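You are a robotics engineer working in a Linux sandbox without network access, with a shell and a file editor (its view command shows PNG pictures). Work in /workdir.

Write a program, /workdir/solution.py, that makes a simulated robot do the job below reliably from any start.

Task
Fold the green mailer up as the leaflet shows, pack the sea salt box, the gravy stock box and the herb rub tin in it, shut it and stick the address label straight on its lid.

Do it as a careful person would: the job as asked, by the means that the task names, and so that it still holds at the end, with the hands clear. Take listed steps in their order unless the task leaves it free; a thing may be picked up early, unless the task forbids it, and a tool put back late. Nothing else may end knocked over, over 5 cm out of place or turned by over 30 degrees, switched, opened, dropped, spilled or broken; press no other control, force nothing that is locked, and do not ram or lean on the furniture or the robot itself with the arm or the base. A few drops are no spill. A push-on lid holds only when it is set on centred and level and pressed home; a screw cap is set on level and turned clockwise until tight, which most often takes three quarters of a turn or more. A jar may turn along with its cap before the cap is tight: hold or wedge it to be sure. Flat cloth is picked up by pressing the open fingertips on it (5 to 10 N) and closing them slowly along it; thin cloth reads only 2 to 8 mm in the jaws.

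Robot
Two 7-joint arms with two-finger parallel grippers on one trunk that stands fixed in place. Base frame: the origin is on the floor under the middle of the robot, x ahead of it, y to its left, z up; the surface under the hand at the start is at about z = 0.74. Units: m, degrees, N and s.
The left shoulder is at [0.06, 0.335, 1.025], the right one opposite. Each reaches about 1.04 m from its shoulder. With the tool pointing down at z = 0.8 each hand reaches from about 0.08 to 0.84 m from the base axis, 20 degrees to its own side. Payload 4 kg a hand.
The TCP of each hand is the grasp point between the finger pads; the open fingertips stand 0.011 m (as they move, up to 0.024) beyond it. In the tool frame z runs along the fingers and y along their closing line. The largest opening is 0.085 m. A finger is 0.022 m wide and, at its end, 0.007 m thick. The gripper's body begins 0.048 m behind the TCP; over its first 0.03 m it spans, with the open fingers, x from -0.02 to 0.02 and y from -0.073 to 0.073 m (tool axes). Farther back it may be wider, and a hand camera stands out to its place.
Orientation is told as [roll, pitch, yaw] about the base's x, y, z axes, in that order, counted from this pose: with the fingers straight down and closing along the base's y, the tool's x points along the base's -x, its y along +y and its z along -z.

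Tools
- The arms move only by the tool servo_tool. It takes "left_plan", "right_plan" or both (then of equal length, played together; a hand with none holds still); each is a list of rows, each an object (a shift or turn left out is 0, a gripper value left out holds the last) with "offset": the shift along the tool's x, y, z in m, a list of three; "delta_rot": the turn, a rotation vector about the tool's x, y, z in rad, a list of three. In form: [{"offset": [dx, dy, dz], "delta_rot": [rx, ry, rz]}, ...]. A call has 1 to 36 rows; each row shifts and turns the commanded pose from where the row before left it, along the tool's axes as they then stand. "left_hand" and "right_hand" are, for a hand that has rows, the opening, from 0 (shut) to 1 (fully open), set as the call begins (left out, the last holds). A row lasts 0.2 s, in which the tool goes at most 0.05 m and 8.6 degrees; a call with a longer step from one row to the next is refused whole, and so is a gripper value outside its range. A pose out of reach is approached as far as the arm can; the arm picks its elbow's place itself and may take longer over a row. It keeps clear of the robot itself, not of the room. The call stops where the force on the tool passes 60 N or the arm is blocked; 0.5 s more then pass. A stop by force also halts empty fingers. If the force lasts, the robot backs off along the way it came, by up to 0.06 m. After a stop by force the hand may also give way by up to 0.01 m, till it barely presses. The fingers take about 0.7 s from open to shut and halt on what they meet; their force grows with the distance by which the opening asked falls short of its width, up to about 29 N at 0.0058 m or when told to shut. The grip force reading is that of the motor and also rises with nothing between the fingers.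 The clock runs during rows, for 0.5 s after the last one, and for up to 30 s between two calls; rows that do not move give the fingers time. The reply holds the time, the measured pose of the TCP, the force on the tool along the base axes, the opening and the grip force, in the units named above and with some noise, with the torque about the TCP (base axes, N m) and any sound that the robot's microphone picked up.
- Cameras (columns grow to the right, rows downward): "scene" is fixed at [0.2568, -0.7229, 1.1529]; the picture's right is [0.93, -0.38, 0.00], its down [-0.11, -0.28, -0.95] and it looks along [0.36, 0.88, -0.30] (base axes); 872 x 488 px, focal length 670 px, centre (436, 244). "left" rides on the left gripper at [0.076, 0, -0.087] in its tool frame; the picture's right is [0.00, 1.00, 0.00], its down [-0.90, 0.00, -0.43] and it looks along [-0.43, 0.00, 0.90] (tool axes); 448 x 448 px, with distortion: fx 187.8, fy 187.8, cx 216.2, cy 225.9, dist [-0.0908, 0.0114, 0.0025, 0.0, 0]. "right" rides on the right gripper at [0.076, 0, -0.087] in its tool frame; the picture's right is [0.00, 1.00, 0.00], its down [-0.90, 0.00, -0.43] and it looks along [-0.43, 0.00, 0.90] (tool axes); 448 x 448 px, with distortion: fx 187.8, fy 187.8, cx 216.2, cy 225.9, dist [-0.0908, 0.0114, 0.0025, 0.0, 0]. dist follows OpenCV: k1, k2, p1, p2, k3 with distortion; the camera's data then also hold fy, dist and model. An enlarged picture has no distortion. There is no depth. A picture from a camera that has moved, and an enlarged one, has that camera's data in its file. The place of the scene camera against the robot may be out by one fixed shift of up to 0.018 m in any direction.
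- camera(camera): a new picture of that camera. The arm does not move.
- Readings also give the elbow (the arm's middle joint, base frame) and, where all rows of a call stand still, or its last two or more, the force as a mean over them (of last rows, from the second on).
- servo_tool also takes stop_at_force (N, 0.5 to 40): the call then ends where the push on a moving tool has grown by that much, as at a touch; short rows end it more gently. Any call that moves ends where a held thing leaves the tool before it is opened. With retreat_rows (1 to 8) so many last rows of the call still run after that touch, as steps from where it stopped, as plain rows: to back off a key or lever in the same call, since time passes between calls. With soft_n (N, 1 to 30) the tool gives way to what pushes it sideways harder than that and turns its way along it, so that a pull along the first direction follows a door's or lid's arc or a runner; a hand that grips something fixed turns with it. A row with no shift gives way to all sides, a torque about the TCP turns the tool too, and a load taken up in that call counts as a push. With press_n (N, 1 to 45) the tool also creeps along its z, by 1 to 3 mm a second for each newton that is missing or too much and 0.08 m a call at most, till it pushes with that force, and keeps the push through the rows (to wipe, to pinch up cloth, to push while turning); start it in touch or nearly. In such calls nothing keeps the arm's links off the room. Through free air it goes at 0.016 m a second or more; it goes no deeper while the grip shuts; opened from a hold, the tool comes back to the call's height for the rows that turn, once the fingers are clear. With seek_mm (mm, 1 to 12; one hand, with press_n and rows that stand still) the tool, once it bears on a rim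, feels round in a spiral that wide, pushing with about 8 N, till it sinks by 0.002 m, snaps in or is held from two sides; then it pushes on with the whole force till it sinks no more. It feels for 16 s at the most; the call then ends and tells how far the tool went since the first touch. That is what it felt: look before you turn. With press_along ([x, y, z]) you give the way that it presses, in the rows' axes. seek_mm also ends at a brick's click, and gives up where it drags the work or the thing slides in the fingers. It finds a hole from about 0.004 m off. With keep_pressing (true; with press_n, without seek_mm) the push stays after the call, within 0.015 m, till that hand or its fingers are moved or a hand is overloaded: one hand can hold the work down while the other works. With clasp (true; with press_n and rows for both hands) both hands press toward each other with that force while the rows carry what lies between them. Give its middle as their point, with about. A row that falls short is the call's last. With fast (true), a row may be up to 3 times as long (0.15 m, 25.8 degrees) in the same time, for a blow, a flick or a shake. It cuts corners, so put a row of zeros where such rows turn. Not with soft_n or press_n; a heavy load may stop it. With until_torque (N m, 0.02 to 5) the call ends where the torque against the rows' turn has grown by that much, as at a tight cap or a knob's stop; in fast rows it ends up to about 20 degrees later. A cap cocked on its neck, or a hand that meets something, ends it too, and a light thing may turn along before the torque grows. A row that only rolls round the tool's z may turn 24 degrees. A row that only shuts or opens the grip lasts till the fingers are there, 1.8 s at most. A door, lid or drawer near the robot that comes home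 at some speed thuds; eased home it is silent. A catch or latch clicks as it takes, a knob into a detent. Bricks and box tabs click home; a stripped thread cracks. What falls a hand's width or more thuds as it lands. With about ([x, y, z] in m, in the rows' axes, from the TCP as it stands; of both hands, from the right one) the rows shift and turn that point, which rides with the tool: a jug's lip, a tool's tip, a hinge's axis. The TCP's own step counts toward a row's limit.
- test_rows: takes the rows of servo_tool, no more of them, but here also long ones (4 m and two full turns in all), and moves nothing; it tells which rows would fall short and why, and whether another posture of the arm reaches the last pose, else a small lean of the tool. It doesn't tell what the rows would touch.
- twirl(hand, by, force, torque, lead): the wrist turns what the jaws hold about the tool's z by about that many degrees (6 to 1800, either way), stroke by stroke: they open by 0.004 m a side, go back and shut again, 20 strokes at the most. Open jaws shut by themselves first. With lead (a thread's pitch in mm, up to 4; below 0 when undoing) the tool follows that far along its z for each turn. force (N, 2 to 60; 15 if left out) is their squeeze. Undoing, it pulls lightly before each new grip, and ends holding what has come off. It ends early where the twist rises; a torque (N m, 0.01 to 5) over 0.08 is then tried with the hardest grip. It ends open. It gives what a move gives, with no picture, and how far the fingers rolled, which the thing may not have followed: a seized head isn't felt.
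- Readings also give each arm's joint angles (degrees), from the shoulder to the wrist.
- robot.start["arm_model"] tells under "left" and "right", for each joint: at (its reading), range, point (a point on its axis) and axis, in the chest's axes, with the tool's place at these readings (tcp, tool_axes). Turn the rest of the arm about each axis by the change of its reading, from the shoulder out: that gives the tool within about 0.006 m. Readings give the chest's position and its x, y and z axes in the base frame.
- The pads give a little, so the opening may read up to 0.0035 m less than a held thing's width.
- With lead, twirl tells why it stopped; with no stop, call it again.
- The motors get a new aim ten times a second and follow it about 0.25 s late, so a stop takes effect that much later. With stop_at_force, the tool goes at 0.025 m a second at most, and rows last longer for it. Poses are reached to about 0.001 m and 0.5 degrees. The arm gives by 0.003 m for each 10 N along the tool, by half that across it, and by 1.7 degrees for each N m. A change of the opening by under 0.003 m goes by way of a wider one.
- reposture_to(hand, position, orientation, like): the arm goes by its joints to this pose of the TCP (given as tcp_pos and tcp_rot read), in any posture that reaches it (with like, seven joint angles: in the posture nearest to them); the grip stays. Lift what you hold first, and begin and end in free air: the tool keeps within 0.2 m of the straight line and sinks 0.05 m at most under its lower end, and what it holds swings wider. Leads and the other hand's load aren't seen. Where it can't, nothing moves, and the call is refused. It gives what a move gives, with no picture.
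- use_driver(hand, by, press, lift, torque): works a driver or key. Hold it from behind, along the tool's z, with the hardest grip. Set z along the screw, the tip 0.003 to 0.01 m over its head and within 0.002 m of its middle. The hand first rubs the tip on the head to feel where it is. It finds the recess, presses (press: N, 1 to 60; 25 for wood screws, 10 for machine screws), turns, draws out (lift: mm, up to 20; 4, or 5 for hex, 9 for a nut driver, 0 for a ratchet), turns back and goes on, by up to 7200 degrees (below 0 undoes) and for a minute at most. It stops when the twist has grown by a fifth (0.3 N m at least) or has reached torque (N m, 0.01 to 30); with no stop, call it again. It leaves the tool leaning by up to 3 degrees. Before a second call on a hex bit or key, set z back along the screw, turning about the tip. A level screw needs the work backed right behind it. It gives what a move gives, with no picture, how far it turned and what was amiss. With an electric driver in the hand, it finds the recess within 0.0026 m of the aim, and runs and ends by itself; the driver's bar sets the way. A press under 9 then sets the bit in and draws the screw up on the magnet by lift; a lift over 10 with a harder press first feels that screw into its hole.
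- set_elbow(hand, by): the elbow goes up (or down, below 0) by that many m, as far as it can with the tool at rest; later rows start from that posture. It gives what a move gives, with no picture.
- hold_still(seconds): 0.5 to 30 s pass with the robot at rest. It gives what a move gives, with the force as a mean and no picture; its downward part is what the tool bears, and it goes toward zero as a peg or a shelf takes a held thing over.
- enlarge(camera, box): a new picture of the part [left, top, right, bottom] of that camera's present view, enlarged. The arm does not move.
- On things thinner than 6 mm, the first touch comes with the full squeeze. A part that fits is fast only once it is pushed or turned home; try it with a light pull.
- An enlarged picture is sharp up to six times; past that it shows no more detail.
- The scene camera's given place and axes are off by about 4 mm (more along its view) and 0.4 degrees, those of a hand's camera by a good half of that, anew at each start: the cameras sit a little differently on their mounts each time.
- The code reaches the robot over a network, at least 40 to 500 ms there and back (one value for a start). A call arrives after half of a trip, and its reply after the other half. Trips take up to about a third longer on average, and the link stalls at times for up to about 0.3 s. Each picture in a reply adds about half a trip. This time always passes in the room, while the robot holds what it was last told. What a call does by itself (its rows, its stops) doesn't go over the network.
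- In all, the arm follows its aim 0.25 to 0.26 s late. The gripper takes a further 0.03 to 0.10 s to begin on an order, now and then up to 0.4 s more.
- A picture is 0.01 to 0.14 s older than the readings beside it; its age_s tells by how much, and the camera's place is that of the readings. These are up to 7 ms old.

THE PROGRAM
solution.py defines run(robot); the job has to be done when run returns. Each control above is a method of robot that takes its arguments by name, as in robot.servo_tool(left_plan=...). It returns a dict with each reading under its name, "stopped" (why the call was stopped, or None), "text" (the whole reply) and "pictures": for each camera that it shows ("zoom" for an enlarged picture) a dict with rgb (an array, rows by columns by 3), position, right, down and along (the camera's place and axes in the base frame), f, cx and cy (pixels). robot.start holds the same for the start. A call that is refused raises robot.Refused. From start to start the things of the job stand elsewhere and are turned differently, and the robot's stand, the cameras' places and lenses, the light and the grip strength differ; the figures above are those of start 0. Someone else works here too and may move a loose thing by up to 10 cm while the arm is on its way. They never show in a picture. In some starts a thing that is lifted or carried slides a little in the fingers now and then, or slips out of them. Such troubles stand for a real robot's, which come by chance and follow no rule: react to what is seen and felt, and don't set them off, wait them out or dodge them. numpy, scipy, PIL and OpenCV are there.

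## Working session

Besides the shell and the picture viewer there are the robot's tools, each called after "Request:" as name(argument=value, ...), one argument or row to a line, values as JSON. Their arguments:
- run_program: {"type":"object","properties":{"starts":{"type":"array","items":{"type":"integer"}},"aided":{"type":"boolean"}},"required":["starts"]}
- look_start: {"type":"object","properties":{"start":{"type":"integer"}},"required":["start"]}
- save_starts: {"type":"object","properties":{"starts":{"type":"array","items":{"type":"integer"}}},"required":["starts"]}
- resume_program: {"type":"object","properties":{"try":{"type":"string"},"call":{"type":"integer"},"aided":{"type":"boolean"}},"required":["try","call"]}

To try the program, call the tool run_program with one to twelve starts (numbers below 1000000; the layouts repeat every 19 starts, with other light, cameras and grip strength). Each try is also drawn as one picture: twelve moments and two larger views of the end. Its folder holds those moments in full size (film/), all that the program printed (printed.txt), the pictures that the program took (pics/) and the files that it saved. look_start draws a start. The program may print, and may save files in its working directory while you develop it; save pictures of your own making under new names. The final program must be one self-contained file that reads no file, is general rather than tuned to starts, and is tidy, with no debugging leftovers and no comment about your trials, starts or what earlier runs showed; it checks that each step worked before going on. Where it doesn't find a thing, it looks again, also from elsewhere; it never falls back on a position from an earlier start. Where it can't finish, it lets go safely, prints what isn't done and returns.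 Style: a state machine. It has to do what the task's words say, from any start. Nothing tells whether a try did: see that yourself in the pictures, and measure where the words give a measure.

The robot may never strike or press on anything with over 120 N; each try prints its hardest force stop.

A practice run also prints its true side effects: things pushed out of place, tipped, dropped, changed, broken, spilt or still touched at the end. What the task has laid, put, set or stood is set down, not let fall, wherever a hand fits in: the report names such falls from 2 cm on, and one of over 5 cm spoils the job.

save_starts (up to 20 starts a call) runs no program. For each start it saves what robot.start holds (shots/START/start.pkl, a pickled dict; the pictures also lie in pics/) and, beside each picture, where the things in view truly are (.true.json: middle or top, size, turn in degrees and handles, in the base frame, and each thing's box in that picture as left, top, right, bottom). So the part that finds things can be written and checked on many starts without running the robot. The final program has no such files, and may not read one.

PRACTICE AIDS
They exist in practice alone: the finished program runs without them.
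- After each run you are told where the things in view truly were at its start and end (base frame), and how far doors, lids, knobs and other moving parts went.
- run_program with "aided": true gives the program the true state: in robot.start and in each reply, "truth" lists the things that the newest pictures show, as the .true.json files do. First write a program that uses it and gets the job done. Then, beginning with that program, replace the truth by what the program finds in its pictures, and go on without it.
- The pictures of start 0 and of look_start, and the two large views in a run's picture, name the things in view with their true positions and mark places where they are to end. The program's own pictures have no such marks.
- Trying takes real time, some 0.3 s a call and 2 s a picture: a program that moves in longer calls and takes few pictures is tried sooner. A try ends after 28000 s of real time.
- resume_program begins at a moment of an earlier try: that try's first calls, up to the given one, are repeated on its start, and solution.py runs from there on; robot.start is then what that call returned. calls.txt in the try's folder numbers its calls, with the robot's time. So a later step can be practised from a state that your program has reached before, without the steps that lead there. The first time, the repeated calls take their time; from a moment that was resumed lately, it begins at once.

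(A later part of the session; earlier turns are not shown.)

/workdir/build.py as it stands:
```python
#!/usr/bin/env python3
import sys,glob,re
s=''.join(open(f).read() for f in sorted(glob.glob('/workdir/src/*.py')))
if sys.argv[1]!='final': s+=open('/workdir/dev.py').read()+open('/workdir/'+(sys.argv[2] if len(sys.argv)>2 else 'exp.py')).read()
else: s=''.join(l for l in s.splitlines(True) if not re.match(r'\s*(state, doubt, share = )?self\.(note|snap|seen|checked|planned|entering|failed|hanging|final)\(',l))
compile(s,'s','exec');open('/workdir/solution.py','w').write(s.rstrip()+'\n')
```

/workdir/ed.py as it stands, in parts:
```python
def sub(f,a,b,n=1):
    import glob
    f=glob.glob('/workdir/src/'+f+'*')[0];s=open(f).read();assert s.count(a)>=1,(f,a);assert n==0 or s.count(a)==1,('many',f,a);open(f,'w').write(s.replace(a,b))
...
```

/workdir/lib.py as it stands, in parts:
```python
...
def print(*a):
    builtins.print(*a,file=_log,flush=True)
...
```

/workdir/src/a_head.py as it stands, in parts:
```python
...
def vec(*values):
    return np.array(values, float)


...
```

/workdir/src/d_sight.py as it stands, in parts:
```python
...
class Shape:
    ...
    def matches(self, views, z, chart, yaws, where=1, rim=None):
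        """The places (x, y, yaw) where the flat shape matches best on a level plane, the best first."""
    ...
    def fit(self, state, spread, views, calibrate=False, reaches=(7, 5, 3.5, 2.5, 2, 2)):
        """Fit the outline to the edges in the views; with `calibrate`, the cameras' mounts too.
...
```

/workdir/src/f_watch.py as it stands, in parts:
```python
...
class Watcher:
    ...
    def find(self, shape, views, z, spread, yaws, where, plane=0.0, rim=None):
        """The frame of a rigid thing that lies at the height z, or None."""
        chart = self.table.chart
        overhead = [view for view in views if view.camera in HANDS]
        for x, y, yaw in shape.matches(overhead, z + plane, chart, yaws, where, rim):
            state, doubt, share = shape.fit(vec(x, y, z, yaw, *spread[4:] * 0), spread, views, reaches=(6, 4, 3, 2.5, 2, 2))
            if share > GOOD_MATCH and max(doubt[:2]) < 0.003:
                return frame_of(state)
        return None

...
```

```bash
cd /workdir; cat src/a_head*; cat src/b_arms*; cat src/c_box*; cat dev.py; cat /tmp/t55.py
```

```text
"""Fold the green mailer, pack the three goods in it, shut it and label it.

Lengths are in m and angles in degrees. The mailer's own frame has its origin on the table
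under the middle of its floor, u to its right, v toward its lid and w up.
"""
from collections import Counter, namedtuple
from contextlib import suppress
from functools import partial
from itertools import islice, product, takewhile

import cv2
import numpy as np
from scipy.sparse import csr_matrix
from scipy.sparse.csgraph import dijkstra
from scipy.spatial.transform import Rotation

HANDS = ("left", "right")
OTHER = {"left": "right", "right": "left"}
SIDE = {"left": -1, "right": 1}


class Trouble(Exception):
    """A step did not work."""


class OutOfReach(Trouble):
    """An arm could not follow its rows."""


def vec(*values):
    return np.array(values, float)


def cos(angle):
    return np.cos(np.radians(angle))


def sin(angle):
    return np.sin(np.radians(angle))


def turn(axis, angle):
    """The rotation matrix for a turn about a unit axis."""
    return Rotation.from_rotvec(np.radians(angle) * np.asarray(axis, float)).as_matrix()


def turn_z(angle):
    return np.array([[cos(angle), -sin(angle), 0], [sin(angle), cos(angle), 0], [0, 0, 1]])


def wrap(angle, period=360):
    return (angle + period / 2) % period - period / 2


def sweep(first, last, step):
    """Even steps from first to last, both included."""
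    return np.linspace(first, last, max(1, int(np.ceil(abs(last - first) / step))) + 1)


# ---------------------------------------------------------------------------- the arms

FULL_OPENING = 0.085
PAD_HALF_WIDTH = 0.011
PAD_THICKNESS = 0.0065
FINGERS_DOWN = np.diag([-1.0, 1.0, -1.0])
MAX_YAW = 25        # as a rule the wrists turn through the 360 degrees below this
SHOULDER = {"left": vec(0.06, 0.335, 1.025), "right": vec(0.06, -0.335, 1.025)}
UPPER_ARM, FOREARM, WRIST_TO_TCP = 0.421, 0.315, 0.3095
WRIST_REACH = 0.25, 0.71
# Joint angles with the elbow up and the wrist far from its stops: for fingers that point down, and inward.
UPRIGHT = {"left": [15, 22, 30, 90, -10, 74, -66], "right": [10, 22, -15, 85, 5, 78, 60]}
LEVEL = {"left": [-20, 55, 3, 100, -72, 100, -20], "right": [-12, 55, -5, 105, -80, 80, 75]}

# The tool's point `tip` is to be at `point`, with the hand turned by `yaw` about the vertical
# and its wrist leaning toward the level vector `lean`, by that many degrees.
Aim = namedtuple("Aim", "point yaw lean tip")


def finger_reach(opening):
    """How far the fingertips stand beyond the TCP."""
    return np.sqrt(0.05715 ** 2 - (opening / 2 - 0.0054) ** 2) - 0.0329


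def fingertips(opening=0.0, x=0.0, y=0.0):
    return vec(x, y, finger_reach(opening))


def lean_matrix(lean):
    return Rotation.from_rotvec(np.radians([-lean[1], lean[0], 0])).as_matrix()


def pose_of(aim):
    axes = lean_matrix(aim.lean) @ turn_z(aim.yaw) @ FINGERS_DOWN
    return aim.point - axes @ aim.tip, axes


def wrist_of(aim):
    place, axes = pose_of(aim)
    return place - WRIST_TO_TCP * axes[:, 2]


def wrist_angles(hand, aim):
    """With the elbow as high as it goes: how far the forearm has to twist, and the wrist to bend."""
    line = wrist_of(aim) - SHOULDER[hand]
    distance = np.linalg.norm(line)
    line /= distance
    across = np.cross(vec(0, 0, 1), line) / np.hypot(*line[:2])
    along = np.clip((distance ** 2 + FOREARM ** 2 - UPPER_ARM ** 2) / (2 * distance * FOREARM), -1, 1)
    forearm = along * line - np.sqrt(1 - along ** 2) * np.cross(line, across)
    inward, aside, ahead = np.array([np.cross(across, forearm), across, forearm]) @ pose_of(aim)[1][:, 2]
    return np.degrees([np.arctan2(abs(aside), inward), np.arctan2(np.hypot(inward, aside), ahead)])


def within_reach(hand, aim):
    """The aim, with the wrist leaned where it would be too far from its shoulder or too near."""
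    for _ in range(12):
        back = SHOULDER[hand] - wrist_of(aim)
        excess = np.linalg.norm(back) - np.clip(np.linalg.norm(back), *WRIST_REACH)
        if abs(excess) < 1e-5:
            break
        aim = aim._replace(lean=aim.lean + back[:2] / np.linalg.norm(back[:2]) * np.clip(160 * excess, -8, 8))
    return aim


def wrist_yaw(yaw):
    return MAX_YAW - (MAX_YAW - yaw) % 360


def aim_of(pose, tip):
    place, axes = pose
    up = -axes[:, 2]
    level = np.hypot(up[0], up[1])
    lean = up[:2] * np.degrees(np.arctan2(level, up[2])) / max(level, 1e-9)
    spin = lean_matrix(lean).T @ axes @ FINGERS_DOWN
    return Aim(place + axes @ tip, wrist_yaw(np.degrees(np.arctan2(spin[1, 0], spin[0, 0]))), lean, tip)


def blend(first, last, share):
    return Aim(*(a + (b - a) * share for a, b in zip(first, last)))


def gap_between(first, last):
    """The distance and the angle between two poses."""
    angle = np.degrees(Rotation.from_matrix(first[1].T @ last[1]).magnitude())
    return np.linalg.norm(last[0] - first[0]), angle


class Arms:
    """Moves the hands through absolute aims and keeps the newest readings."""

    def __init__(self, robot):
        self.robot = robot
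        self.reading = robot.start
        self.commanded = {hand: self.pose(hand) for hand in HANDS}
        self.yaws = dict.fromkeys(HANDS, MAX_YAW - 180)     # which way round each wrist has been turned
        self.clicks = 0
        self.load = None        # the good in the left hand

    def listen(self, reply):
        self.clicks += sum(line.count("click") for line in reply["text"].splitlines() if "heard" in line)
        return reply

    def pose(self, hand):
        angles = self.reading[hand + "_tcp_rot"]
        axes = Rotation.from_euler("xyz", angles, degrees=True).as_matrix() @ FINGERS_DOWN
        return vec(*self.reading[hand + "_tcp_pos"]), axes

    def force(self, hand):
        return vec(*self.reading[hand + "_wrist_force"])

    def opening(self, hand):
        return self.reading[hand + "_opening"]

    def tip(self, hand, tip=None):
        """Where a point of the tool is; by default the middle of the fingertips."""
        place, axes = self.pose(hand)
        return place + axes @ (fingertips(self.opening(hand)) if tip is None else tip)

    def aim(self, hand, tip=None):
        """The hand's present aim."""
        aim = aim_of(self.commanded[hand], fingertips(self.opening(hand)) if tip is None else tip)
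        return aim._replace(yaw=self.yaws[hand] + wrap(aim.yaw - self.yaws[hand]))

    def move(self, paths, grips=None, step=0.04, **options):
        """Take each hand through its list of aims; tells whether a touch ended the move."""
        rows = self._rows(paths, step)
        left_over = len(next(iter(rows.values())))
        while left_over:
            part = {hand: aims[-left_over:][:36] for hand, aims in rows.items()}
            done, touched = self._send(part, grips or {}, options)
            if touched:
                return True
            left_over -= done
        return False

    def go(self, hand, *aims, grip=None, **options):
        return self.move({hand: aims}, None if grip is None else {hand: grip}, **options)

    def stay(self, hand, rows=3, grip=None, **options):
        """Rows that stand still: time for the fingers, and a mean force."""
        return self.go(hand, *[self.aim(hand)] * rows, grip=grip, **options)

    def shift(self, hand, by, **options):
        aim = self.aim(hand)
        return self.go(hand, aim._replace(point=aim.point + by), **options)

    def settle(self, hand):
        """In free air, take up the steady part of the arm's error."""
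        place, axes = self.commanded[hand]
        self.commanded[hand] = place + 0.7 * (self.pose(hand)[0] - place), axes

    def rise(self, hands, z):
        """Take those of the hands that are lower straight up to that height."""
        aims = {hand: self.aim(hand) for hand in hands}
        paths = {hand: [aim._replace(point=vec(*aim.point[:2], z))] for hand, aim in aims.items() if aim.point[2] < z - 0.02}
        if paths:
            self.move(paths)

    def reposture(self, hand, aim, posture):
        """Go to an aim by the joints."""
        place, axes = pose_of(within_reach(hand, aim))
        angles = Rotation.from_matrix(axes @ FINGERS_DOWN).as_euler("xyz", degrees=True)
        self.reading = self.robot.reposture_to(hand=hand, position=place.tolist(), orientation=angles.tolist(), like=posture[hand])
        self.commanded[hand], self.yaws[hand] = self.pose(hand), aim.yaw

    def twisted(self, hand):
        """Whether the elbow has sunk or the wrist has turned over."""
        joints = self.reading[hand + "_joint angles"]
        return self.reading[hand + "_elbow"][2] < 1.22 or joints[5] < 0 or abs(joints[4]) > 100

    def balls(self, hand):
        """Middles and radii of balls that cover the light parts of an arm."""
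        place, axes = self.pose(hand)
        wrist, elbow = place - WRIST_TO_TCP * axes[:, 2], vec(*self.reading[hand + "_elbow"])
        links = (place - 0.13 * axes[:, 2], wrist, 0.055), (wrist, elbow, 0.095), (elbow, SHOULDER[hand], 0.08)
        balls = [(a + (b - a) * share, radius) for a, b, radius in links for share in np.linspace(0, 1, 8)]
        return balls + [(place + axes @ (0.08, 0, -0.14), 0.05)]

    def _rows(self, paths, step):
        """The aim after each row. Hands with equally many aims pass them together."""
        legs = {}
        for hand, aims in paths.items():
            last = self.aim(hand, aims[0].tip)
            legs[hand] = []
            for aim in aims:
                aim = within_reach(hand, aim)
                probes = [pose_of(blend(last, aim, share)) for share in np.linspace(0, 1, 7)]
                length, angle = 6 * np.max([gap_between(*pair) for pair in zip(probes, probes[1:])], 0)
                legs[hand].append((last, aim, max(1, int(np.ceil(max(length / step, angle / 8))))))
                last = aim
        if len({len(leg) for leg in legs.values()}) == 1:
            counts = np.max([[count for _, _, count in leg] for leg in legs.values()], 0)
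            legs = {hand: [(a, b, n) for (a, b, _), n in zip(leg, counts)] for hand, leg in legs.items()}
        rows = {hand: [blend(a, b, k / n) for a, b, n in leg for k in range(1, n + 1)] for hand, leg in legs.items()}
        longest = max(map(len, rows.values()))
        return {hand: aims + aims[-1:] * (longest - len(aims)) for hand, aims in rows.items()}

    def _plan(self, hand, aims):
        """The rows as steps in the tool's own axes."""
        place, axes = self.commanded[hand]
        plan = []
        for next_place, next_axes in map(pose_of, aims):
            offset = axes.T @ (next_place - place)
            spin = Rotation.from_matrix(axes.T @ next_axes).as_rotvec()
            offset *= min(1, 0.0499 / max(np.linalg.norm(offset), 1e-9))
            spin *= min(1, 0.1495 / max(np.linalg.norm(spin), 1e-9))
            plan.append({"offset": offset.round(6).tolist(), "delta_rot": spin.round(6).tolist()})
            place, axes = place + axes @ offset, axes @ Rotation.from_rotvec(spin).as_matrix()
        self.commanded[hand], self.yaws[hand] = (place, axes), aims[-1].yaw
        return plan

    def _send(self, rows, grips, options):
        """One call; tells how many rows are done and whether a touch ended it."""
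        plans = {hand + "_plan": self._plan(hand, aims) for hand, aims in rows.items()}
        openings = {hand + "_hand": float(np.clip(grip / FULL_OPENING, 0, 1)) for hand, grip in grips.items()}
        self.reading = self.listen(self.robot.servo_tool(**plans, **openings, **options))
        stopped, short = self.reading["stopped"] or "", "out of reach" in self.reading["text"]
        wanted = {hand: self.aim(hand) for hand in HANDS}
        gaps = [[gap_between(pose_of(aim), self.pose(hand)) for aim in aims] for hand, aims in rows.items()]
        nearest = int(np.argmin((np.array(gaps) @ [1, 0.002]).sum(0)))
        for hand in HANDS if stopped else rows if short else ():
            self.commanded[hand] = self.pose(hand)
            if hand in rows:
                self.yaws[hand] = rows[hand][nearest].yaw
        if self.load and ("left the tool" in stopped or self.opening("left") < self.load.width - 0.01):
            name, self.load = self.load.name, None
            raise Trouble(f"the {name} slipped out of the hand")
        if not stopped:
            for hand, (*_, (distance, angle)) in zip(rows, gaps):
                if short and (distance > 0.012 or angle > 5):
                    raise OutOfReach(f"the {hand} hand could not reach its aim")
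            return len(gaps[0]), False
        touched = "as much as was asked" in stopped
        if not touched and "left the tool" not in stopped:
            raise Trouble("the arm was stopped: " + stopped)
        for hand in HANDS:
            # A stop also relaxes the hand that holds the work down.
            if hand not in rows and np.linalg.norm(wanted[hand].point - self.aim(hand).point) > 0.003:
                self._send({hand: [wanted[hand]] * 2}, {}, {})
        return nearest, touched
# ---------------------------------------------------------------------------- the mailer

CARD = 0.003
HINGE_W = CARD / 2
HALF_LENGTH = 0.0983        # to the creases of the side walls
HALF_WIDTH = 0.059          # to the creases of the front and back walls
WALL = 0.073
EAR_HINGE, EAR = 0.095, 0.056
WALL_TOP, INNER_WALL, TAB = 0.0068, 0.072, 0.003
LID, TUCK = 0.115, 0.066
WING_HINGE, WING = 0.087, 0.066


class Frame:
    """A place on the table with a turn about the vertical."""

    def __init__(self, x, y, z, yaw):
        self.origin, self.yaw, self.axes = vec(x, y, z), yaw, turn_z(yaw)

    def to_base(self, point):
        return self.origin + np.asarray(point, float) @ self.axes.T

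    def to_local(self, point):
        return (np.asarray(point, float) - self.origin) @ self.axes

    def aim(self, point, camera, lean=(0, 0), tip=None):
        """An aim in this frame; `camera` is the direction in which the hand's camera stands out."""
        return Aim(self.to_base(point), wrist_yaw(self.yaw + camera + 180), self.axes[:2, :2] @ vec(*lean),
                   fingertips() if tip is None else tip)


TO_RIGHT, TO_BACK, TO_LEFT, TO_FRONT = 0, 90, 180, 270
OUTWARD = {"left": TO_LEFT, "right": TO_RIGHT}


# ---- dev shim
import builtins,time,json,pickle,sys,types
T0=time.time();_st=open('locates.pkl','wb')
_m=sys.modules['devpick']=types.ModuleType('devpick')
for _c in (Frame,Table,Chart): _c.__module__='devpick';setattr(_m,_c.__name__,_c)
np.set_printoptions(precision=4,suppress=True,linewidth=220)
_jt=open('joints.txt','w');_log=open('log.txt','w');_tr=open('truth.jsonl','w')
def log(*a): builtins.print(*a,file=_log,flush=True)
SHORT={'back wall':'B','front wall':'F','lid':'L','tuck flap':'T','left back ear':'lbe','left front ear':'lfe','right back ear':'rbe','right front ear':'rfe','left outer wall':'lo','left wall top':'lt','left inner wall':'li','right outer wall':'ro','right wall top':'rt','right inner wall':'ri','left lid wing':'lw','right lid wing':'rw'}
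LOOK=False;HIDE=();STOP=None;RESUME=None;CHEAT=False
class Spy:
    def __init__(s,robot): s.r=robot;s.start=robot.start;s.Refused=robot.Refused;s.T={};s.fresh=set();s.n=0;s.tag='';s.see(robot.start);s.sc=(robot.start.get('pictures') or {}).get('scene')
    def see(s,r):
        if r.get('truth'): s.fresh=set();_tr.write(json.dumps([s.n,s.tag,r['truth']],default=lambda a:np.asarray(a).tolist())+'\n');_tr.flush()
        for t in r.get('truth') or []:
            n=t['name'].replace('green mailer ','');s.T[n]=t;s.fresh.add(n)
    def __getattr__(s,name):
        def f(**kw):
            r=getattr(s.r,name)(**kw);s.n+=1;s.see(r)
            if name not in('camera','enlarge'): builtins.print(s.n,name[:5],*[str(np.round(r[h+'_joint angles']).astype(int).tolist()).replace(' ','')+f" {r[h+'_elbow'][2]:.2f}" for h in HANDS],s.tag,file=_jt,flush=True)
            if name not in('camera','enlarge'):
                extra=[l for l in r['text'].split('\n') if not l.startswith(('clock','left_','right_','chest','left joints allow','right joints allow','truth')) and 'as much as was asked' not in l]
                if extra: log('   >>',s.n,' | '.join(extra)[:260])
            return r
        return f
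TRUE={'back':'back wall','front':'front wall','tuck':'tuck flap','lid':'lid'}
for h in HANDS: TRUE.update({h+' wall':h+' outer wall',h+' top':h+' wall top',h+' inner':h+' inner wall',h+' wing':h+' lid wing',h+' front ear':h+' front ear',h+' back ear':h+' back ear'})
def mm(x): return str((np.asarray(x)*1e3).round().astype(int).tolist()).replace(' ','')
class Stop(Exception): pass
class Dev(Job):
    def look(s,cameras=CAMERAS,at=None):
        sp=s.robot;got=set();out=[]
        for c in cameras: out+=Job.look(s,(c,),at);got|=sp.fresh
        sp.fresh=got;return out
    def dump(s,tag):
        pickle.dump(dict(tag=tag,n=s.robot.n,reading={k:v for k,v in s.arms.reading.items() if k.startswith(HANDS)},**{k:v for k,v in s.__dict__.items() if k not in('robot','arms','states','table')}),_st);_st.flush()
    def locate(s,views=None,held=False):
        views=views or s.look();s.dump('held' if held else 'locate');return Job.locate(s,views,held)
    def checked(s,state,doubt,share,tries):
        sp=s.robot;m=sp.T.get('green mailer');o=f"  loc #{sp.n} s{share:.2f} n{tries}"
        if not m: log(o,mm(state[:2]),f'{state[3]:.1f}',*[f"{SHORT[TRUE[c]]}{a:.0f}" for c,a in zip(CREASES,state[4:]) if abs(a)>1.5]);return state,doubt,share
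        e=state[:2]-m['centre'][:2];ey=wrap(state[3]-m['yaw']);bad=np.linalg.norm(e)>.004 or abs(ey)>2 or share<GOOD_MATCH
        o+=f" e{mm(e)},{ey:.1f}{'' if 'green mailer' in sp.fresh else '~'} moved{mm(s.box.to_local(m['centre'])[:2])}"
        for k,c in enumerate(CREASES):
            t=sp.T.get(TRUE[c]);f=TRUE[c] in sp.fresh
            if t and f and (abs(t['now']-state[4+k])>5 or c in s.unfolded): o+=f" {SHORT[TRUE[c]]}{state[4+k]:.0f}/{t['now']:.0f}"
            elif c in s.unfolded: o+=f" {SHORT[TRUE[c]]}{state[4+k]:.0f}/?"
            if t and f and abs(t['now']-state[4+k])>10: o+='!'
        if bad and CHEAT and 'green mailer' in sp.fresh: state[:2]=m['centre'][:2];state[3]=m['yaw'];share=1;o+=' FALLBACK'
        log(o+' BAD'*bool(bad));return state,doubt,share
    def seen(s,g,f):
        sp=s.robot;n='address label' if g is LABEL else g.name;t=sp.T.get(n)
        log(f"  saw {n[:5]} #{sp.n}",f and (mm(f.origin),round(f.yaw),'box',mm(s.box.to_local(f.origin)[:2])),t and f and ('e',mm(f.origin[:2]-t['centre'][:2]),round(wrap(f.yaw-t['yaw'],180),1)),t and not f and (t['centre'],n in sp.fresh))
    def hanging(s,state,share,place):
        sp=s.robot;t=sp.T.get('address label');s.dump('hanging')
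        log('  hanging',sp.n,mm(place.to_local(state[:3])),(state[3:]-(place.yaw,0,0)).round(1),f's{share:.2f}',t and (mm(place.to_local(t['centre'])),round(t['yaw']-place.yaw),t['tilt']))
    def final(s,state,share,place):
        t=s.robot.T.get('address label');log('  final label',mm(place.to_local(state[:3])),f'{state[3]-place.yaw:.1f} s{share:.2f}',t and (mm(place.to_local(t['centre'])),round(t['yaw']-place.yaw),t['tilt'],mm(vec(*t['foot_top_z'])-place.origin[2])))
    def planned(s,goal,route): log(f'  plan z{s.z:.4f} at',mm(s.box.origin[:2]),round(s.box.yaw,1),'goal',mm(goal.origin[:2]),len(route))
    skip=()
    def entering(s,state):
        if state in s.skip: return
        s.robot.tag=state;log(f"== {state} #{s.robot.n} t{s.arms.reading['clock']:.0f} real{time.time()-T0:.0f}")
        pickle.dump({k:v for k,v in s.__dict__.items() if k not in('robot','arms','states')}|{'commanded':s.arms.commanded,'yaws':s.arms.yaws,'clicks':s.arms.clicks},open(f'state_{s.robot.n}.pkl','wb'))
        if state==STOP: raise Stop
    def resume(s,run,n,state):
        d=pickle.load(open(f'/workdir/runs/{run}/state_{n}.pkl','rb'));s.arms.commanded=d.pop('commanded');s.arms.yaws=d.pop('yaws',s.arms.yaws);s.arms.clicks=d.pop('clicks',0);s.__dict__.update(d);s.robot.n=n;s.failures=0
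        names=list(s.states);s.first=state=[x for x in names if x.startswith(state)][0]
        for x in names[:names.index(state)]: s.states[x]=lambda:None
        s.skip=names[:names.index(state)]
    def failed(s,t):
        log('TROUBLE',t)
        if s.box: s.note('at',joints=True,look=True);s.snap()
    def note(s,tag,hands=HANDS,joints=False,look=False):
        sp=s.robot;look=look or LOOK
        if look: sp.camera(camera='scene')
        m=sp.T.get('green mailer');out=[f"   {tag} #{sp.n}"]
        for h in hands:
            out.append(f"{h[0]}{mm(s.box.to_local(s.arms.tip(h)))} F{(s.arms.force(h)@s.box.axes).round().astype(int).tolist()} o{s.arms.opening(h)*1e3:.0f}".replace(', ',','))
            if joints: out.append(str(np.round(s.arms.reading[h+'_joint angles']).astype(int).tolist()).replace(' ',''))
        if m and look:
            out.append(f"box{mm(s.box.to_local(m['centre']))} y{m['yaw']-s.box.yaw:.0f} t{m['tilt']}")
            out.append(' '.join(f"{v}{'=' if k in sp.fresh else '~'}{sp.T[k]['now']:.0f}" for k,v in SHORT.items() if k in sp.T and v not in HIDE and abs(sp.T[k]['now'])>1.5))
        log(*out)
    def snap(s,P=(0,0,.06),size=.25):
        sp=s.robot
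        if sp.sc is None: sp.sc=sp.camera(camera='scene')['pictures']['scene']
        c=sp.sc;d=s.box.to_base(P)-c['position'];z=d@c['along'];u=c['f']*(d@c['right'])/z+c['cx'];v=c['f']*(d@c['down'])/z+c['cy'];w=size*c['f']/z;h=w*488/872
        sp.enlarge(camera='scene',box=[int(max(0,u-w)),int(max(0,v-h)),int(min(872,u+w)),int(min(488,v+h))])
def run(robot):
    j=Dev(Spy(robot))
    if RESUME: j.resume(*RESUME)
    try: j.run()
    except Stop: log('stopped')
exec(open('/workdir/vlib.py').read())
st=pickle.load(open('/workdir/runs/069_start55/state_277.pkl','rb'))
w=Watcher.__new__(Watcher);w.__dict__.update(st)
P=load('069_start55');V=[View(c,p,w.mounts[c]) for n,c,p,tag,t in P if n in(281,282)]
g=GOODS[1];pl=w.places[g.name];print(pl.origin,[v.camera for v in V])
ims=[]
for x,y,yaw in g.shape.matches(V[:1],w.z+.7*g.height,w.table.chart,[0],w.near(pl)):
    s,d,sh=g.shape.fit(vec(x,y,w.z,0),vec(.01,.01,0,0),V,reaches=(6,4,3,2.5,2,2));print(x,y,s,d,sh)
    for v in V: print(v.camera,[len(e) if hasattr(e,'__len__') else e for e in g.shape.edges_in(v,s,2)],g.shape.edges_in(v,s,2)[1].round(1))
s=vec(.685,.289,w.z,0)
for v in V:
    o=overlay(v,g.shape,s,6);c=(v.project(s[:3])*6).astype(int);ims.append(o[max(0,c[1]-220):c[1]+220,max(0,c[0]-220):c[0]+220])
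grid(ims,2)
```

```bash
cd /workdir; cat ed.py; python - <<'E'
from ed import *
sub('f_','''        for x, y, yaw in shape.matches(overhead, z + plane, chart, yaws, where, rim):
            state, doubt, share = shape.fit(vec(x, y, z, yaw, *spread[4:] * 0), spread, views, reaches=(6, 4, 3, 2.5, 2, 2))
''','''        # From the side, the thing may be hidden behind another.
        for (x, y, yaw), used in product(shape.matches(overhead, z + plane, chart, yaws, where, rim), (views, overhead)):
            state, doubt, share = shape.fit(vec(x, y, z, yaw, *spread[4:] * 0), spread, used, reaches=(6, 4, 3, 2.5, 2, 2))
''')
E
./build.py dev; for r in 069_start65 069_start77 069_start43; do echo $r; sed -n '/== bring the mailer/,$p' runs/$r/log.txt | cut -c1-220 | head -70; done
```

```text
def sub(f,a,b,n=1):
    import glob
    f=glob.glob('/workdir/src/'+f+'*')[0];s=open(f).read();assert s.count(a)>=1,(f,a);assert n==0 or s.count(a)==1,('many',f,a);open(f,'w').write(s.replace(a,b))
def between(f,a,z,b):
    "replace from a up to (not including) z"
    import glob
    f=glob.glob('/workdir/src/'+f+'*')[0];s=open(f).read();i=s.index(a);k=s.index(z,i) if z else len(s);open(f,'w').write(s[:i]+b+s[k:])
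069_start65
== bring the mailer within reach of the label #388 t709 real1245
  loc #393 s0.75 n1 e[0,1],0.0 moved[0,0]
  saw addre #393 ('[745,-179,816]', -54, 'box', '[326,268]') ('e', '[0,-2]', np.float64(0.3)) False
  loc #398 s0.64 n1 e[0,-1],0.0 moved[1,0]
   clasped #400 l[-110,0,51] F[-3,-1,0] o0 r[111,2,51] F[3,-1,1] o0
   slid #401 l[-111,0,50] F[-4,0,0] o0 r[110,3,50] F[4,1,-1] o0
  loc #407 s0.72 n1 e[0,0],0.0 moved[-1,-1]
  saw addre #407 ('[745,-179,816]', -54, 'box', '[401,69]') ('e', '[0,-2]', np.float64(0.3)) False
== peel the label #407 t737 real1281
  saw addre #412 ('[746,-178,816]', -54, 'box', '[400,70]') ('e', '[1,-1]', np.float64(0.1)) False
   label 1.00 [0,0,0] 0.4 #415
   pinched #417 l[201,134,208] F[0,1,0] o85 r[434,37,75] F[-1,-1,2] o0
   lifted #418 l[201,135,208] F[0,0,-1] o85 r[434,37,82] F[-3,-2,-10] o3
TROUBLE the label does not peel off
   at #420 l[201,135,208] F[0,0,0] o85 [14,56,6,39,-35,80,-96] r[435,38,76] F[2,1,0] o1 [-27,88,-18,50,-68,85,46] box[0,0,1] y-0 t0 B=91 F=89 L=91 T~88 lbe~90 lfe~90 rbe=90 rfe~90 lo=90 lt=86 li=94 ro=90 rt=84 ri=95 lw~8
  loc #436 s0.68 n1 e[0,1],0.3 moved[0,0]
== bring the mailer within reach of the label #436 t787 real1343
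  loc #441 s0.73 n1 e[0,0],0.0 moved[0,0]
  saw addre #441 ('[747,-179,816]', -54, 'box', '[401,70]') ('e', '[0,-2]', np.float64(0.2)) False
== peel the label #441 t794 real1352
  saw addre #446 ('[747,-178,816]', -54, 'box', '[401,71]') ('e', '[0,-1]', np.float64(-0.1)) False
   label 1.00 [0,0,0] 0.4 #449
   pinched #451 l[201,137,208] F[0,-1,-1] o85 r[435,38,76] F[1,2,0] o0
   lifted #452 l[202,137,208] F[0,0,0] o85 r[434,38,79] F[2,3,-10] o2
TROUBLE the label does not peel off
   at #454 l[201,137,208] F[-1,0,0] o85 [174,-66,114,41,31,78,-119] r[434,38,76] F[1,1,-1] o0 [-24,87,-9,51,-77,89,47] box[0,0,1] y-0 t0 B=91 F=89 L=91 T~88 lbe~90 lfe~90 rbe=90 rfe~90 lo=90 lt=86 li=94 ro=90 rt=84 ri=95
  loc #469 s0.67 n1 e[0,1],0.6 moved[0,0]
== bring the mailer within reach of the label #469 t838 real1396
  loc #474 s0.73 n1 e[1,0],0.0 moved[0,-1]
  saw addre #478 ('[747,-178,816]', -54, 'box', '[401,71]') ('e', '[1,-1]', np.float64(0.1)) False
== peel the label #478 t850 real1410
  saw addre #483 ('[746,-178,816]', -54, 'box', '[400,70]') ('e', '[0,-1]', np.float64(-0.3)) False
   label 0.99 [0,1,0] 0.8 #486
   pinched #488 l[200,137,210] F[-1,0,0] o85 r[435,36,77] F[0,0,0] o1
   >> 489 stopped in row 8 (right hand): the held thing left the tool; the commanded pose is now the measured one
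   lifted #490 l[200,137,210] F[0,0,-1] o85 r[433,37,85] F[-1,0,0] o0
   peeled #491 l[200,137,210] F[0,0,1] o85 r[436,17,174] F[0,-1,0] o0
   label 0.00 [0,0,0] 0.0 #493
== lay the label on the lid #493 t870 real1438
  loc #498 s0.60 n8 e[1,-1],-0.2 moved[0,-1]
  hanging 501 [-3,7,-2] [-1.7 25.5  7.6] s0.99 ('[-3,7,-4]', -2, 28)
  hanging 504 [0,1,-1] [-0.9 25.3  8.8] s1.00 ('[1,-1,-4]', 0, 28)
   laid #506 l[-97,3,195] F[0,0,0] o85 r[60,-39,83] F[1,0,3] o0
   let go #510 l[32,6,78] F[3,-2,12] o0 r[89,-45,88] F[-9,2,-2] o8
== press the label down #512 t896 real1493
   pressed #515 l[27,4,75] F[-2,-1,8] o0
   pressed #517 l[27,35,76] F[-5,0,11] o0
   pressed #519 l[-4,36,76] F[-2,1,9] o0
   pressed #521 l[-5,5,75] F[-1,-1,8] o0
   pressed #523 l[-3,-28,74] F[0,-1,6] o0
   pressed #525 l[27,-25,74] F[-2,0,8] o0
   pressed #527 l[57,-27,73] F[-2,1,7] o0
   pressed #529 l[58,3,74] F[-3,0,7] o0
   pressed #531 l[57,36,76] F[-3,-1,8] o0
  loc #537 s0.73 n1 e[0,0],-0.6 moved[57,-15] T82/88
  final label [0,0,0] 0.0 s0.00 ('[199,-179,176]', 58, 95, '[112,239]')
TROUBLE the label is not seen lying straight on the lid
   at #538 l[-156,107,302] F[0,0,1] o85 [141,-44,90,84,44,94,-47] r[187,-136,303] F[0,0,1] o85 [28,23,11,76,-4,81,-18] box[0,0,1] y1 t0 B=91 F=89 L=91 T=88 lbe~90 lfe~90 rbe~90 rfe=90 lo=90 lt=86 li=94 ro=90 rt=84 ri=95 
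  loc #548 s0.70 n1 e[0,0],-0.1 moved[0,0]
== press the label down #548 t951 real1585
   pressed #551 l[27,1,74] F[0,-1,5] o0
   pressed #553 l[27,33,75] F[-2,-1,5] o0
   pressed #555 l[-5,34,75] F[-3,0,5] o0
   pressed #557 l[-3,3,74] F[0,0,4] o0
   pressed #559 l[-3,-27,73] F[-1,-1,4] o0
   pressed #561 l[27,-29,73] F[1,0,0] o0
   pressed #563 l[58,-26,73] F[1,1,2] o0
   pressed #565 l[58,2,74] F[0,0,4] o0
   pressed #567 l[58,33,75] F[-2,0,6] o0
  loc #573 s0.69 n1 e[0,0],-0.8 moved[1,0]
069_start77
== bring the mailer within reach of the label #389 t705 real1275
  loc #394 s0.73 n1 e[0,0],0.1 moved[0,0] rt81/86
  saw addre #394 ('[599,-371,816]', -56, 'box', '[423,68]') ('e', '[0,-1]', np.float64(0.3)) False
  loc #399 s0.62 n1 e[0,-1],0.3 moved[0,0] rt81/86
   clasped #401 l[-110,1,50] F[-4,0,0] o0 r[110,1,51] F[2,-1,1] o0
   slid #402 l[-110,0,49] F[-3,0,-1] o0 r[111,1,50] F[2,0,1] o0
  loc #408 s0.71 n1 e[0,0],-0.1 moved[0,-1] rt81/86
  saw addre #408 ('[599,-370,816]', -56, 'box', '[415,-67]') ('e', '[0,0]', np.float64(0.3)) False
== peel the label #408 t729 real1310
  saw addre #413 ('[599,-370,816]', -56, 'box', '[415,-67]') ('e', '[0,0]', np.float64(0.4)) False
   label 1.00 [0,0,0] 0.1 #416
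   pinched #418 l[207,-53,206] F[0,0,0] o85 r[455,-92,76] F[-2,0,1] o0
   lifted #419 l[207,-52,206] F[0,-1,0] o85 r[454,-91,81] F[-1,3,-13] o2
TROUBLE the label does not peel off
   at #421 l[207,-53,206] F[0,0,0] o85 [33,46,-1,62,-28,58,-112] r[455,-92,76] F[2,0,1] o1 [-48,84,-11,62,-58,99,56] box[0,0,1] y0 t0 B~91 F=89 L=91 T~88 lbe~90 lfe~90 rbe~90 rfe~90 lo=90 lt=81 li=98 ro=90 rt=86 ri=93 lw
  loc #436 s0.68 n1 e[0,1],0.3 moved[0,0] rt81/86
== bring the mailer within reach of the label #436 t772 real1368
  loc #441 s0.69 n1 e[0,0],-0.1 moved[1,0] rt81/86
  saw addre #441 ('[599,-371,816]', -56, 'box', '[416,-67]') ('e', '[0,-1]', np.float64(0.2)) False
== peel the label #441 t779 real1376
  saw addre #446 ('[599,-370,816]', -56, 'box', '[415,-67]') ('e', '[0,0]', np.float64(0.2)) False
   label 1.00 [0,0,0] -0.0 #449
   pinched #451 l[206,-51,208] F[1,0,0] o85 r[455,-92,76] F[0,-1,0] o0
   lifted #452 l[206,-51,208] F[0,0,0] o85 r[455,-92,85] F[1,1,-1] o0
   peeled #453 l[206,-51,208] F[-1,0,0] o85 r[462,-111,176] F[0,0,0] o0
   label 0.00 [1,0,0] 0.1 #455
== lay the label on the lid #455 t797 real1401
  loc #460 s0.63 n1 e[0,-1],-0.2 moved[0,0] rt81/86
  hanging 463 [-1,3,1] [-1.4 25.6 11.4] s0.98 ('[-2,3,-1]', -1, 29)
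   laid #465 l[-96,1,196] F[-1,1,0] o85 r[58,-37,84] F[-1,-1,3] o0
   let go #469 l[27,7,79] F[-3,-2,10] o0 r[93,-42,90] F[-1,0,0] o8
== press the label down #471 t821 real1450
   pressed #474 l[27,3,75] F[-1,-1,6] o0
   pressed #476 l[27,35,76] F[-1,-1,6] o0
   pressed #478 l[-4,34,76] F[-1,0,7] o0
   pressed #480 l[-3,3,75] F[0,-1,5] o0
   pressed #482 l[-5,-27,73] F[-1,0,4] o0
   pressed #484 l[27,-27,73] F[2,0,3] o0
   pressed #486 l[59,-28,73] F[0,0,2] o0
   pressed #488 l[58,4,75] F[0,-1,5] o0
   pressed #490 l[58,35,76] F[-4,0,5] o0
  loc #496 s0.74 n1 e[0,0],-0.0 moved[-1,0] T82/88 rt81/86
  final label [3,-1,1] -1.3 s0.89 ('[2,-1,0]', -1, 2, '[-2,2]')
069_start43
== bring the mailer within reach of the label #410 t707 real1276
  loc #415 s0.78 n1 e[0,-2],-0.3~ moved[-2,0] rt81/92! ri98/88!
  saw addre #415 ('[493,-283,816]', -63, 'box', '[405,32]') ('e', '[-1,0]', np.float64(0.3)) False
  loc #420 s0.74 n1 e[1,-3],-0.4~ moved[-2,0] rt81/92! ri98/88!
   clasped #422 l[-110,0,49] F[-4,-1,0] o0 r[111,0,50] F[3,0,1] o0
   slid #423 l[-110,1,48] F[-4,0,0] o0 r[111,0,49] F[3,1,1] o0
  loc #429 s0.76 n1 e[-1,-1],0.5 moved[0,0] rt81/92! ri98/88!
  saw addre #429 ('[493,-283,816]', -63, 'box', '[403,-50]') ('e', '[-1,0]', np.float64(0.5)) False
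== peel the label #429 t730 real1310
  saw addre #434 ('[494,-283,816]', -63, 'box', '[403,-50]') ('e', '[0,0]', np.float64(0.3)) False
   label 0.97 [-1,2,1] 0.1 #437
   pinched #439 l[193,-36,205] F[1,0,0] o86 r[437,-81,76] F[-1,0,0] o0
   lifted #440 l[193,-36,205] F[-1,0,-1] o86 r[437,-78,82] F[-3,1,-11] o2
TROUBLE the label does not peel off
   at #442 l[193,-36,205] F[0,0,-1] o86 [36,29,6,94,-40,48,-96] r[438,-79,77] F[0,1,0] o0 [-45,80,-13,77,-44,97,65] box[0,1,1] y-1 t0 B=91 F=89 L=91 T~88 lbe~90 lfe~90 rbe~90 rfe~90 lo=90 lt=81 li~98 ro=90 rt=92 ri=88 lw
  loc #457 s0.63 n1 e[-1,0],0.6 moved[0,1] rt81/92! ri98/88!
== bring the mailer within reach of the label #457 t770 real1366
  loc #462 s0.73 n1 e[-1,-1],0.4 moved[0,1] rt81/92! ri98/88!
  saw addre #462 ('[496,-283,816]', -63, 'box', '[404,-48]') ('e', '[0,0]', np.float64(-0.6)) False
== peel the label #462 t777 real1375
  saw addre #467 ('[495,-283,816]', -63, 'box', '[404,-48]') ('e', '[-1,0]', np.float64(-0.6)) False
   label 0.98 [-1,2,1] 0.4 #470
   pinched #472 l[194,-33,210] F[-1,-1,0] o86 r[438,-78,76] F[-1,0,0] o0
   lifted #473 l[194,-33,210] F[0,-1,0] o86 r[438,-77,81] F[-2,5,-14] o3
TROUBLE the label does not peel off
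   at #475 l[194,-33,210] F[1,0,0] o86 [55,31,36,95,-56,58,-85] r[439,-77,76] F[0,0,0] o1 [-44,80,-11,76,-45,99,65] box[0,1,1] y-0 t0 B=91 F=89 L=91 T~88 lbe~90 lfe~90 rbe~90 rfe~90 lo=90 lt=81 li~98 ro=90 rt=92 ri=88 lw
== bring the mailer within reach of the label #481 t805 real1406
  loc #486 s0.74 n1 e[-1,0],0.4 moved[0,1] rt81/92! ri98/88!
  saw addre #486 ('[496,-284,816]', -63, 'box', '[405,-47]') ('e', '[-1,-1]', np.float64(0.3)) False
== peel the label #486 t810 real1412
  saw addre #491 ('[496,-283,816]', -63, 'box', '[404,-46]') ('e', '[-1,0]', np.float64(0.3)) False
   label 1.00 [-2,2,1] 0.3 #494
   pinched #496 l[194,-32,209] F[-1,-1,1] o86 r[439,-78,77] F[-1,0,0] o0
   lifted #497 l[194,-32,209] F[-1,1,1] o86 r[440,-77,86] F[-1,0,0] o0
   peeled #498 l[194,-32,209] F[-1,0,0] o86 r[445,-97,176] F[0,0,0] o0
   label 0.15 [6,-5,4] -0.1 #500
== lay the label on the lid #500 t826 real1435
  loc #505 s0.59 n8 e[-1,-1],-0.1 moved[0,1] rt81/92! ri98/88!
  hanging 508 [0,4,2] [-1.3 26.6 10.6] s0.93 ('[0,3,-1]', -1, 30)
   laid #510 l[-97,2,196] F[-1,0,0] o86 r[54,-36,84] F[2,-1,6] o0
   let go #514 l[28,6,78] F[1,-3,17] o0 r[91,-43,90] F[0,0,0] o8
== press the label down #516 t849 real1484
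   pressed #519 l[27,4,74] F[-1,-3,10] o0
   pressed #521 l[28,35,76] F[-1,-2,11] o0
   pressed #523 l[-4,34,76] F[-1,-2,11] o0
   pressed #525 l[-4,4,74] F[-1,-2,10] o0
   pressed #527 l[-5,-27,73] F[1,-1,5] o0
   pressed #529 l[27,-27,73] F[1,0,6] o0
   pressed #531 l[58,-26,73] F[-1,-1,8] o0
   pressed #533 l[58,3,75] F[0,-1,6] o0
   pressed #535 l[57,35,76] F[-2,-3,11] o0
  loc #541 s0.75 n1 e[-1,0],0.4 moved[0,1] rt81/92! ri98/88!
  final label [2,-1,1] -1.6 s0.93 ('[1,0,0]', -1, 2, '[-2,2]')
```

```bash
cd /workdir; cat exp_label.py | head -60
```

```text
5:leaflet: 2 front/back up,3 ears in,4 outer walls,5 inner walls,6 wings+tuck,7 lid,8 label (drawn right of centre)
6:label 92x92 on feeder (.12x.118x.075), label centre 37mm in front of the feeder centre, overhangs ~24mm
7-starts 5 (yaw117), 7 (yaw154) odd orientation; others -48..-128. shots/N has start pics + truth
8-tools: mont.py out cols scale files ; ortho.py
9-lib.py = experiment lib (import via sys.path /workdir; print goes to runs/N/log.txt); ./last.sh cols scale [n] prints log + m0.png. ALWAYS pass aided=true for experiments.
--
19:5 goods; 6 crease tuck then wings by squeezing (tuck needs >=107deg to enter); 7 lid; 8 label. Keep the leaflet order.
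20-Layouts: table near edge x .26-.42, leaflet foot ~.5 beyond (start 9 closer/turned), goods left, feeder right. lay.py draws all.
21-Closed gripper knuckles +-59mm at 83mm above tip (+-45 at 60); so inside the box closing dir must be along u. Universal hold after walls are up: pinch the front wall.
22-Source: src/*.py concatenated by build.py (dev: ./build.py dev  -> appends dev.py shim w/ truth; ./build.py final)
--
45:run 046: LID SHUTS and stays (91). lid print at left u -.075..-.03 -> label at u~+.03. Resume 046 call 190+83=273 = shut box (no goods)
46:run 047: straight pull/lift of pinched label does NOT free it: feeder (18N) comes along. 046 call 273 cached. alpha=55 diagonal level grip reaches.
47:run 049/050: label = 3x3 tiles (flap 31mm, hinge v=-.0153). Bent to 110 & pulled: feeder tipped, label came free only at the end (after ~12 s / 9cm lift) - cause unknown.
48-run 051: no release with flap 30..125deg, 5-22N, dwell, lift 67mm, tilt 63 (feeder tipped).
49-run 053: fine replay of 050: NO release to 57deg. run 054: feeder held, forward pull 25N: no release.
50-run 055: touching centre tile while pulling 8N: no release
--
--
63:run 064 (aided): 5,13,1 complete; 9,18 'label has moved'; 17 reach fail in survey
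64:067: fixes (roll threshold, holder lean, -360 packing, wrist_bend, recover(), label rim); build.py final strips hooks
65:068: slide lean/swap at 180, label_plan with rotation; batch 45,39,21,23,24,28,30,32,37,46,64,58
66:068: 10/12 ok; 39 (layout1) back-wall catch fails; 24 crash in slide (1 frame); 28,58 peel retries; 45 shut_lid hold retry
67-069: mirrored back crease for far reach, slide limit, MOST_FAILURES 5, rim .0938; batch 77,96,65,84,43,62,52,50,41,48,54,55
68:069: 9/12 ok; 65 label lost (fell on table after 2 peel fails); 62 survey fails (vision); 55 tin 'not where it was seen' x5; 77,43 peel retries
HIDE='lbe lfe rbe rfe lo ro li ri lt rt lw rw F B'.split()
class D(DevMixin,Shutter): pass
def run(robot):
    d=D(Arms(Spy(robot)));a=d.arms;sp=a.robot;sp.camera(camera='scene');b=d.box=Frame(.449,-.005,.74,-89)
    def lab(tag,fr,cam='scene'):
        sp.camera(camera=cam);t=sp.T['address label'];log(tag,sp.n,'address label' in sp.fresh,(fr.to_local(t['centre'])*1e3).round(),round(t['yaw']-fr.yaw),t['tilt'],((vec(*t['foot_top_z'])-fr.origin[2])*1e3).round(),'F',(a.force('right')@fr.axes).round(1),'L',(a.force('left')@fr.axes).round(1),a.opening('right'),sp.T['lid']['now'],(b.to_local(sp.T['lid']['centre'])*1e3).round(),(fr.to_local(a.tip('left'))*1e3).round())
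    try:
        a.go('left',b.aim((-.3,0.05,.25),TO_LEFT))
        t=sp.T['address label'];fr=Frame(*t['centre'],t['yaw'])
        al=80;g=vec(.027,-.037,0);P=vec(.0153,-.0153,0)
        def hold(f,off=(0,0,0),A=0,B=0):
            aim=f.aim((0,0,0),al,90*vec(sin(al),-cos(al)))
            pl,ax=pose_of(aim);R=turn(f.axes[:,1],-A)@turn(f.axes[:,0],-B)
            return aim_of((f.to_base(P+off)+R@f.axes@(g-P)-R@ax@fingertips(),R@ax),fingertips())
        a.go('right',hold(fr,(.05,-.04,.03)),hold(fr,(0,-.025,0)),grip=.016);a.settle('right');a.go('right',hold(fr),step=.015)
        a.stay('right',4,grip=0);lab('grip',fr)
        a.go('right',hold(fr,(0,0,.01)),step=.003);lab('peeled',fr)
        a.go('right',hold(fr,(-.005,0,.04)),hold(fr,(0,-.02,.1)),step=.012);lab('hanging',fr)
        T=Frame(*b.to_base((.03,.003,.074)),b.yaw)
        A,B=22,0
        a.go('right',hold(T,(0,0,.09),A,B));a.settle('right');lab('tilted',T);d.note('q',['right'],True);d.snap(b.to_local(T.origin)+[0,0,.04],.15)
        for w in (55,30,12,3):
            a.go('right',*[hold(T,(0,0,w/1000),A,B)]*2,step=.01);lab(f' down {w}',T)
            if w in (55,3): d.snap(b.to_local(T.origin)+[0,0,.02],.13)
            if np.linalg.norm(a.force('right'))>12: break
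        L=lambda u,v,w: T.aim((u,v,w),TO_BACK,(-40,10))
        a.go('left',L(-.06,0,.08),L(0,.003,.015),grip=0);a.settle('left');a.go('left',*[L(0,.003,-.003)]*2,step=.005);d.bear_down('left',10,2000);lab('held',T)
        d.snap(b.to_local(T.origin)+[0,0,.02],.13)
        a.stay('right',4,grip=.008);lab('open',T)
        back=-pose_of(hold(T,(0,0,0),A,B))[1][:,2];back[2]=0.2
        for k in range(6):
            a.shift('right',back*(.003 if k<4 else .012),step=.01);lab('out',T)
        d.snap(b.to_local(T.origin)+[0,0,.02],.13)
        a.shift('right',back*.1+[0,0,.03]);a.shift('left',vec(0,0,.05));lab('gone',T)
        d.snap(b.to_local(T.origin)+[0,0,.02],.13)
    except Trouble as e: log('TROUBLE',e);d.snap();d.note('end',joints=True)
```

```bash
cd /workdir; python - <<'E'
import json
L=[json.loads(l) for l in open('runs/069_start77/truth.jsonl')]
seen=0
for n,tag,tr in L:
    if n in (416,420,449,455,463):
        for t in tr:
            if 'label' in t['name'] or 'feeder' in t['name']: print(n,t)
E
ls runs/069_start77 | head -50; grep -n '' runs/069_start77/calls.txt | sed -n '414,424p' | cut -c1-300; cat /tmp/pinch.py
```

```text
416 {'name': 'address label', 'centre': [0.599, -0.37, 0.815], 'size': [0.092, 0.092, 0.0], 'yaw': -56.0, 'tilt': 0, 'foot_top_z': [0.814, 0.816]}
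416 {'name': 'label feeder', 'centre': [0.629, -0.349, 0.777], 'size': [0.12, 0.118, 0.075], 'yaw': -56.0, 'tilt': 0, 'foot_top_z': [0.74, 0.815]}
420 {'name': 'address label', 'centre': [0.599, -0.37, 0.816], 'size': [0.092, 0.092, 0.0], 'yaw': -56.0, 'tilt': 2, 'foot_top_z': [0.815, 0.817]}
420 {'name': 'label feeder', 'centre': [0.629, -0.349, 0.777], 'size': [0.12, 0.118, 0.075], 'yaw': -56.0, 'tilt': 0, 'foot_top_z': [0.74, 0.815]}
449 {'name': 'address label', 'centre': [0.599, -0.37, 0.815], 'size': [0.092, 0.092, 0.0], 'yaw': -56.0, 'tilt': 0, 'foot_top_z': [0.815, 0.816]}
449 {'name': 'label feeder', 'centre': [0.629, -0.349, 0.777], 'size': [0.12, 0.118, 0.075], 'yaw': -56.0, 'tilt': 0, 'foot_top_z': [0.74, 0.815]}
455 {'name': 'address label', 'centre': [0.581, -0.384, 0.905], 'size': [0.092, 0.092, 0.0], 'yaw': -53.0, 'tilt': 22, 'foot_top_z': [0.884, 0.926]}
455 {'name': 'label feeder', 'centre': [0.629, -0.349, 0.777], 'size': [0.12, 0.118, 0.075], 'yaw': -56.0, 'tilt': 0, 'foot_top_z': [0.74, 0.815]}
463 {'name': 'address label', 'centre': [0.568, 0.019, 0.841], 'size': [0.092, 0.092, 0.0], 'yaw': -74.0, 'tilt': 29, 'foot_top_z': [0.816, 0.866]}
463 {'name': 'label feeder', 'centre': [0.629, -0.349, 0.777], 'size': [0.12, 0.118, 0.075], 'yaw': -56.0, 'tilt': 0, 'foot_top_z': [0.74, 0.815]}
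calls.txt
film
film.png
joints.txt
locates.pkl
log.txt
pics
printed.txt
solution.py
state_0.pkl
state_105.pkl
state_118.pkl
state_130.pkl
state_155.pkl
state_175.pkl
state_18.pkl
state_194.pkl
state_218.pkl
state_234.pkl
state_268.pkl
state_301.pkl
state_329.pkl
state_363.pkl
state_389.pkl
state_408.pkl
state_436.pkl
state_441.pkl
state_455.pkl
state_471.pkl
state_51.pkl
state_71.pkl
state_86.pkl
truth.jsonl
414:414 740.0 s servo_tool
415:415 740.0 s camera
416:416 740.2 s camera
417:417 741.3 s servo_tool
418:418 743.1 s servo_tool
419:419 745.3 s servo_tool
420:420 746.7 s servo_tool
421:421 746.8 s camera
422:422 747.0 s enlarge
423:423 748.2 s servo_tool
424:424 749.8 s servo_tool
import sys,glob,re,json,pickle,types,numpy as np,os
os.chdir('/tmp');sys.path.insert(0,'/workdir')
src=''.join(open(f).read() for f in sorted(glob.glob('/workdir/src/*.py')))
m=types.ModuleType('devpick');exec(src,m.__dict__);sys.modules['devpick']=m
for d in sorted(glob.glob('/workdir/runs/06[4-9]_*')+glob.glob('/workdir/runs/07*')):
    try: L=open(d+'/log.txt').read().splitlines()
    except: continue
    T=[json.loads(l) for l in open(d+'/truth.jsonl')]
    st=None
    for i,l in enumerate(L):
        g=re.match(r'== peel the label #(\d+)',l)
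        if g:
            try: st=pickle.load(open(f'{d}/state_{g[1]}.pkl','rb'))
            except Exception as e: st=None
        g=re.search(r'pinched #(\d+).* r\[([-0-9,]+)\] F(\S+) o(\d+)',l)
        if g and st:
            n=int(g[1]);p=st['box'].to_base(np.array(eval(g[2]))/1e3)
            t=[x for k,_,tt in T if k<=n for x in tt if x['name']=='address label'][-1]
            f=m.Frame(*t['centre'],t['yaw'])
            print(d[-11:],'slant',st['slant'],'yaw',t['yaw'],(f.to_local(p)*1e3).round(1),g[3],'|',re.search(r' r\[.*',L[i+1])[0].split(']',1)[1] if 'lifted' in L[i+1] else L[i+1])
```

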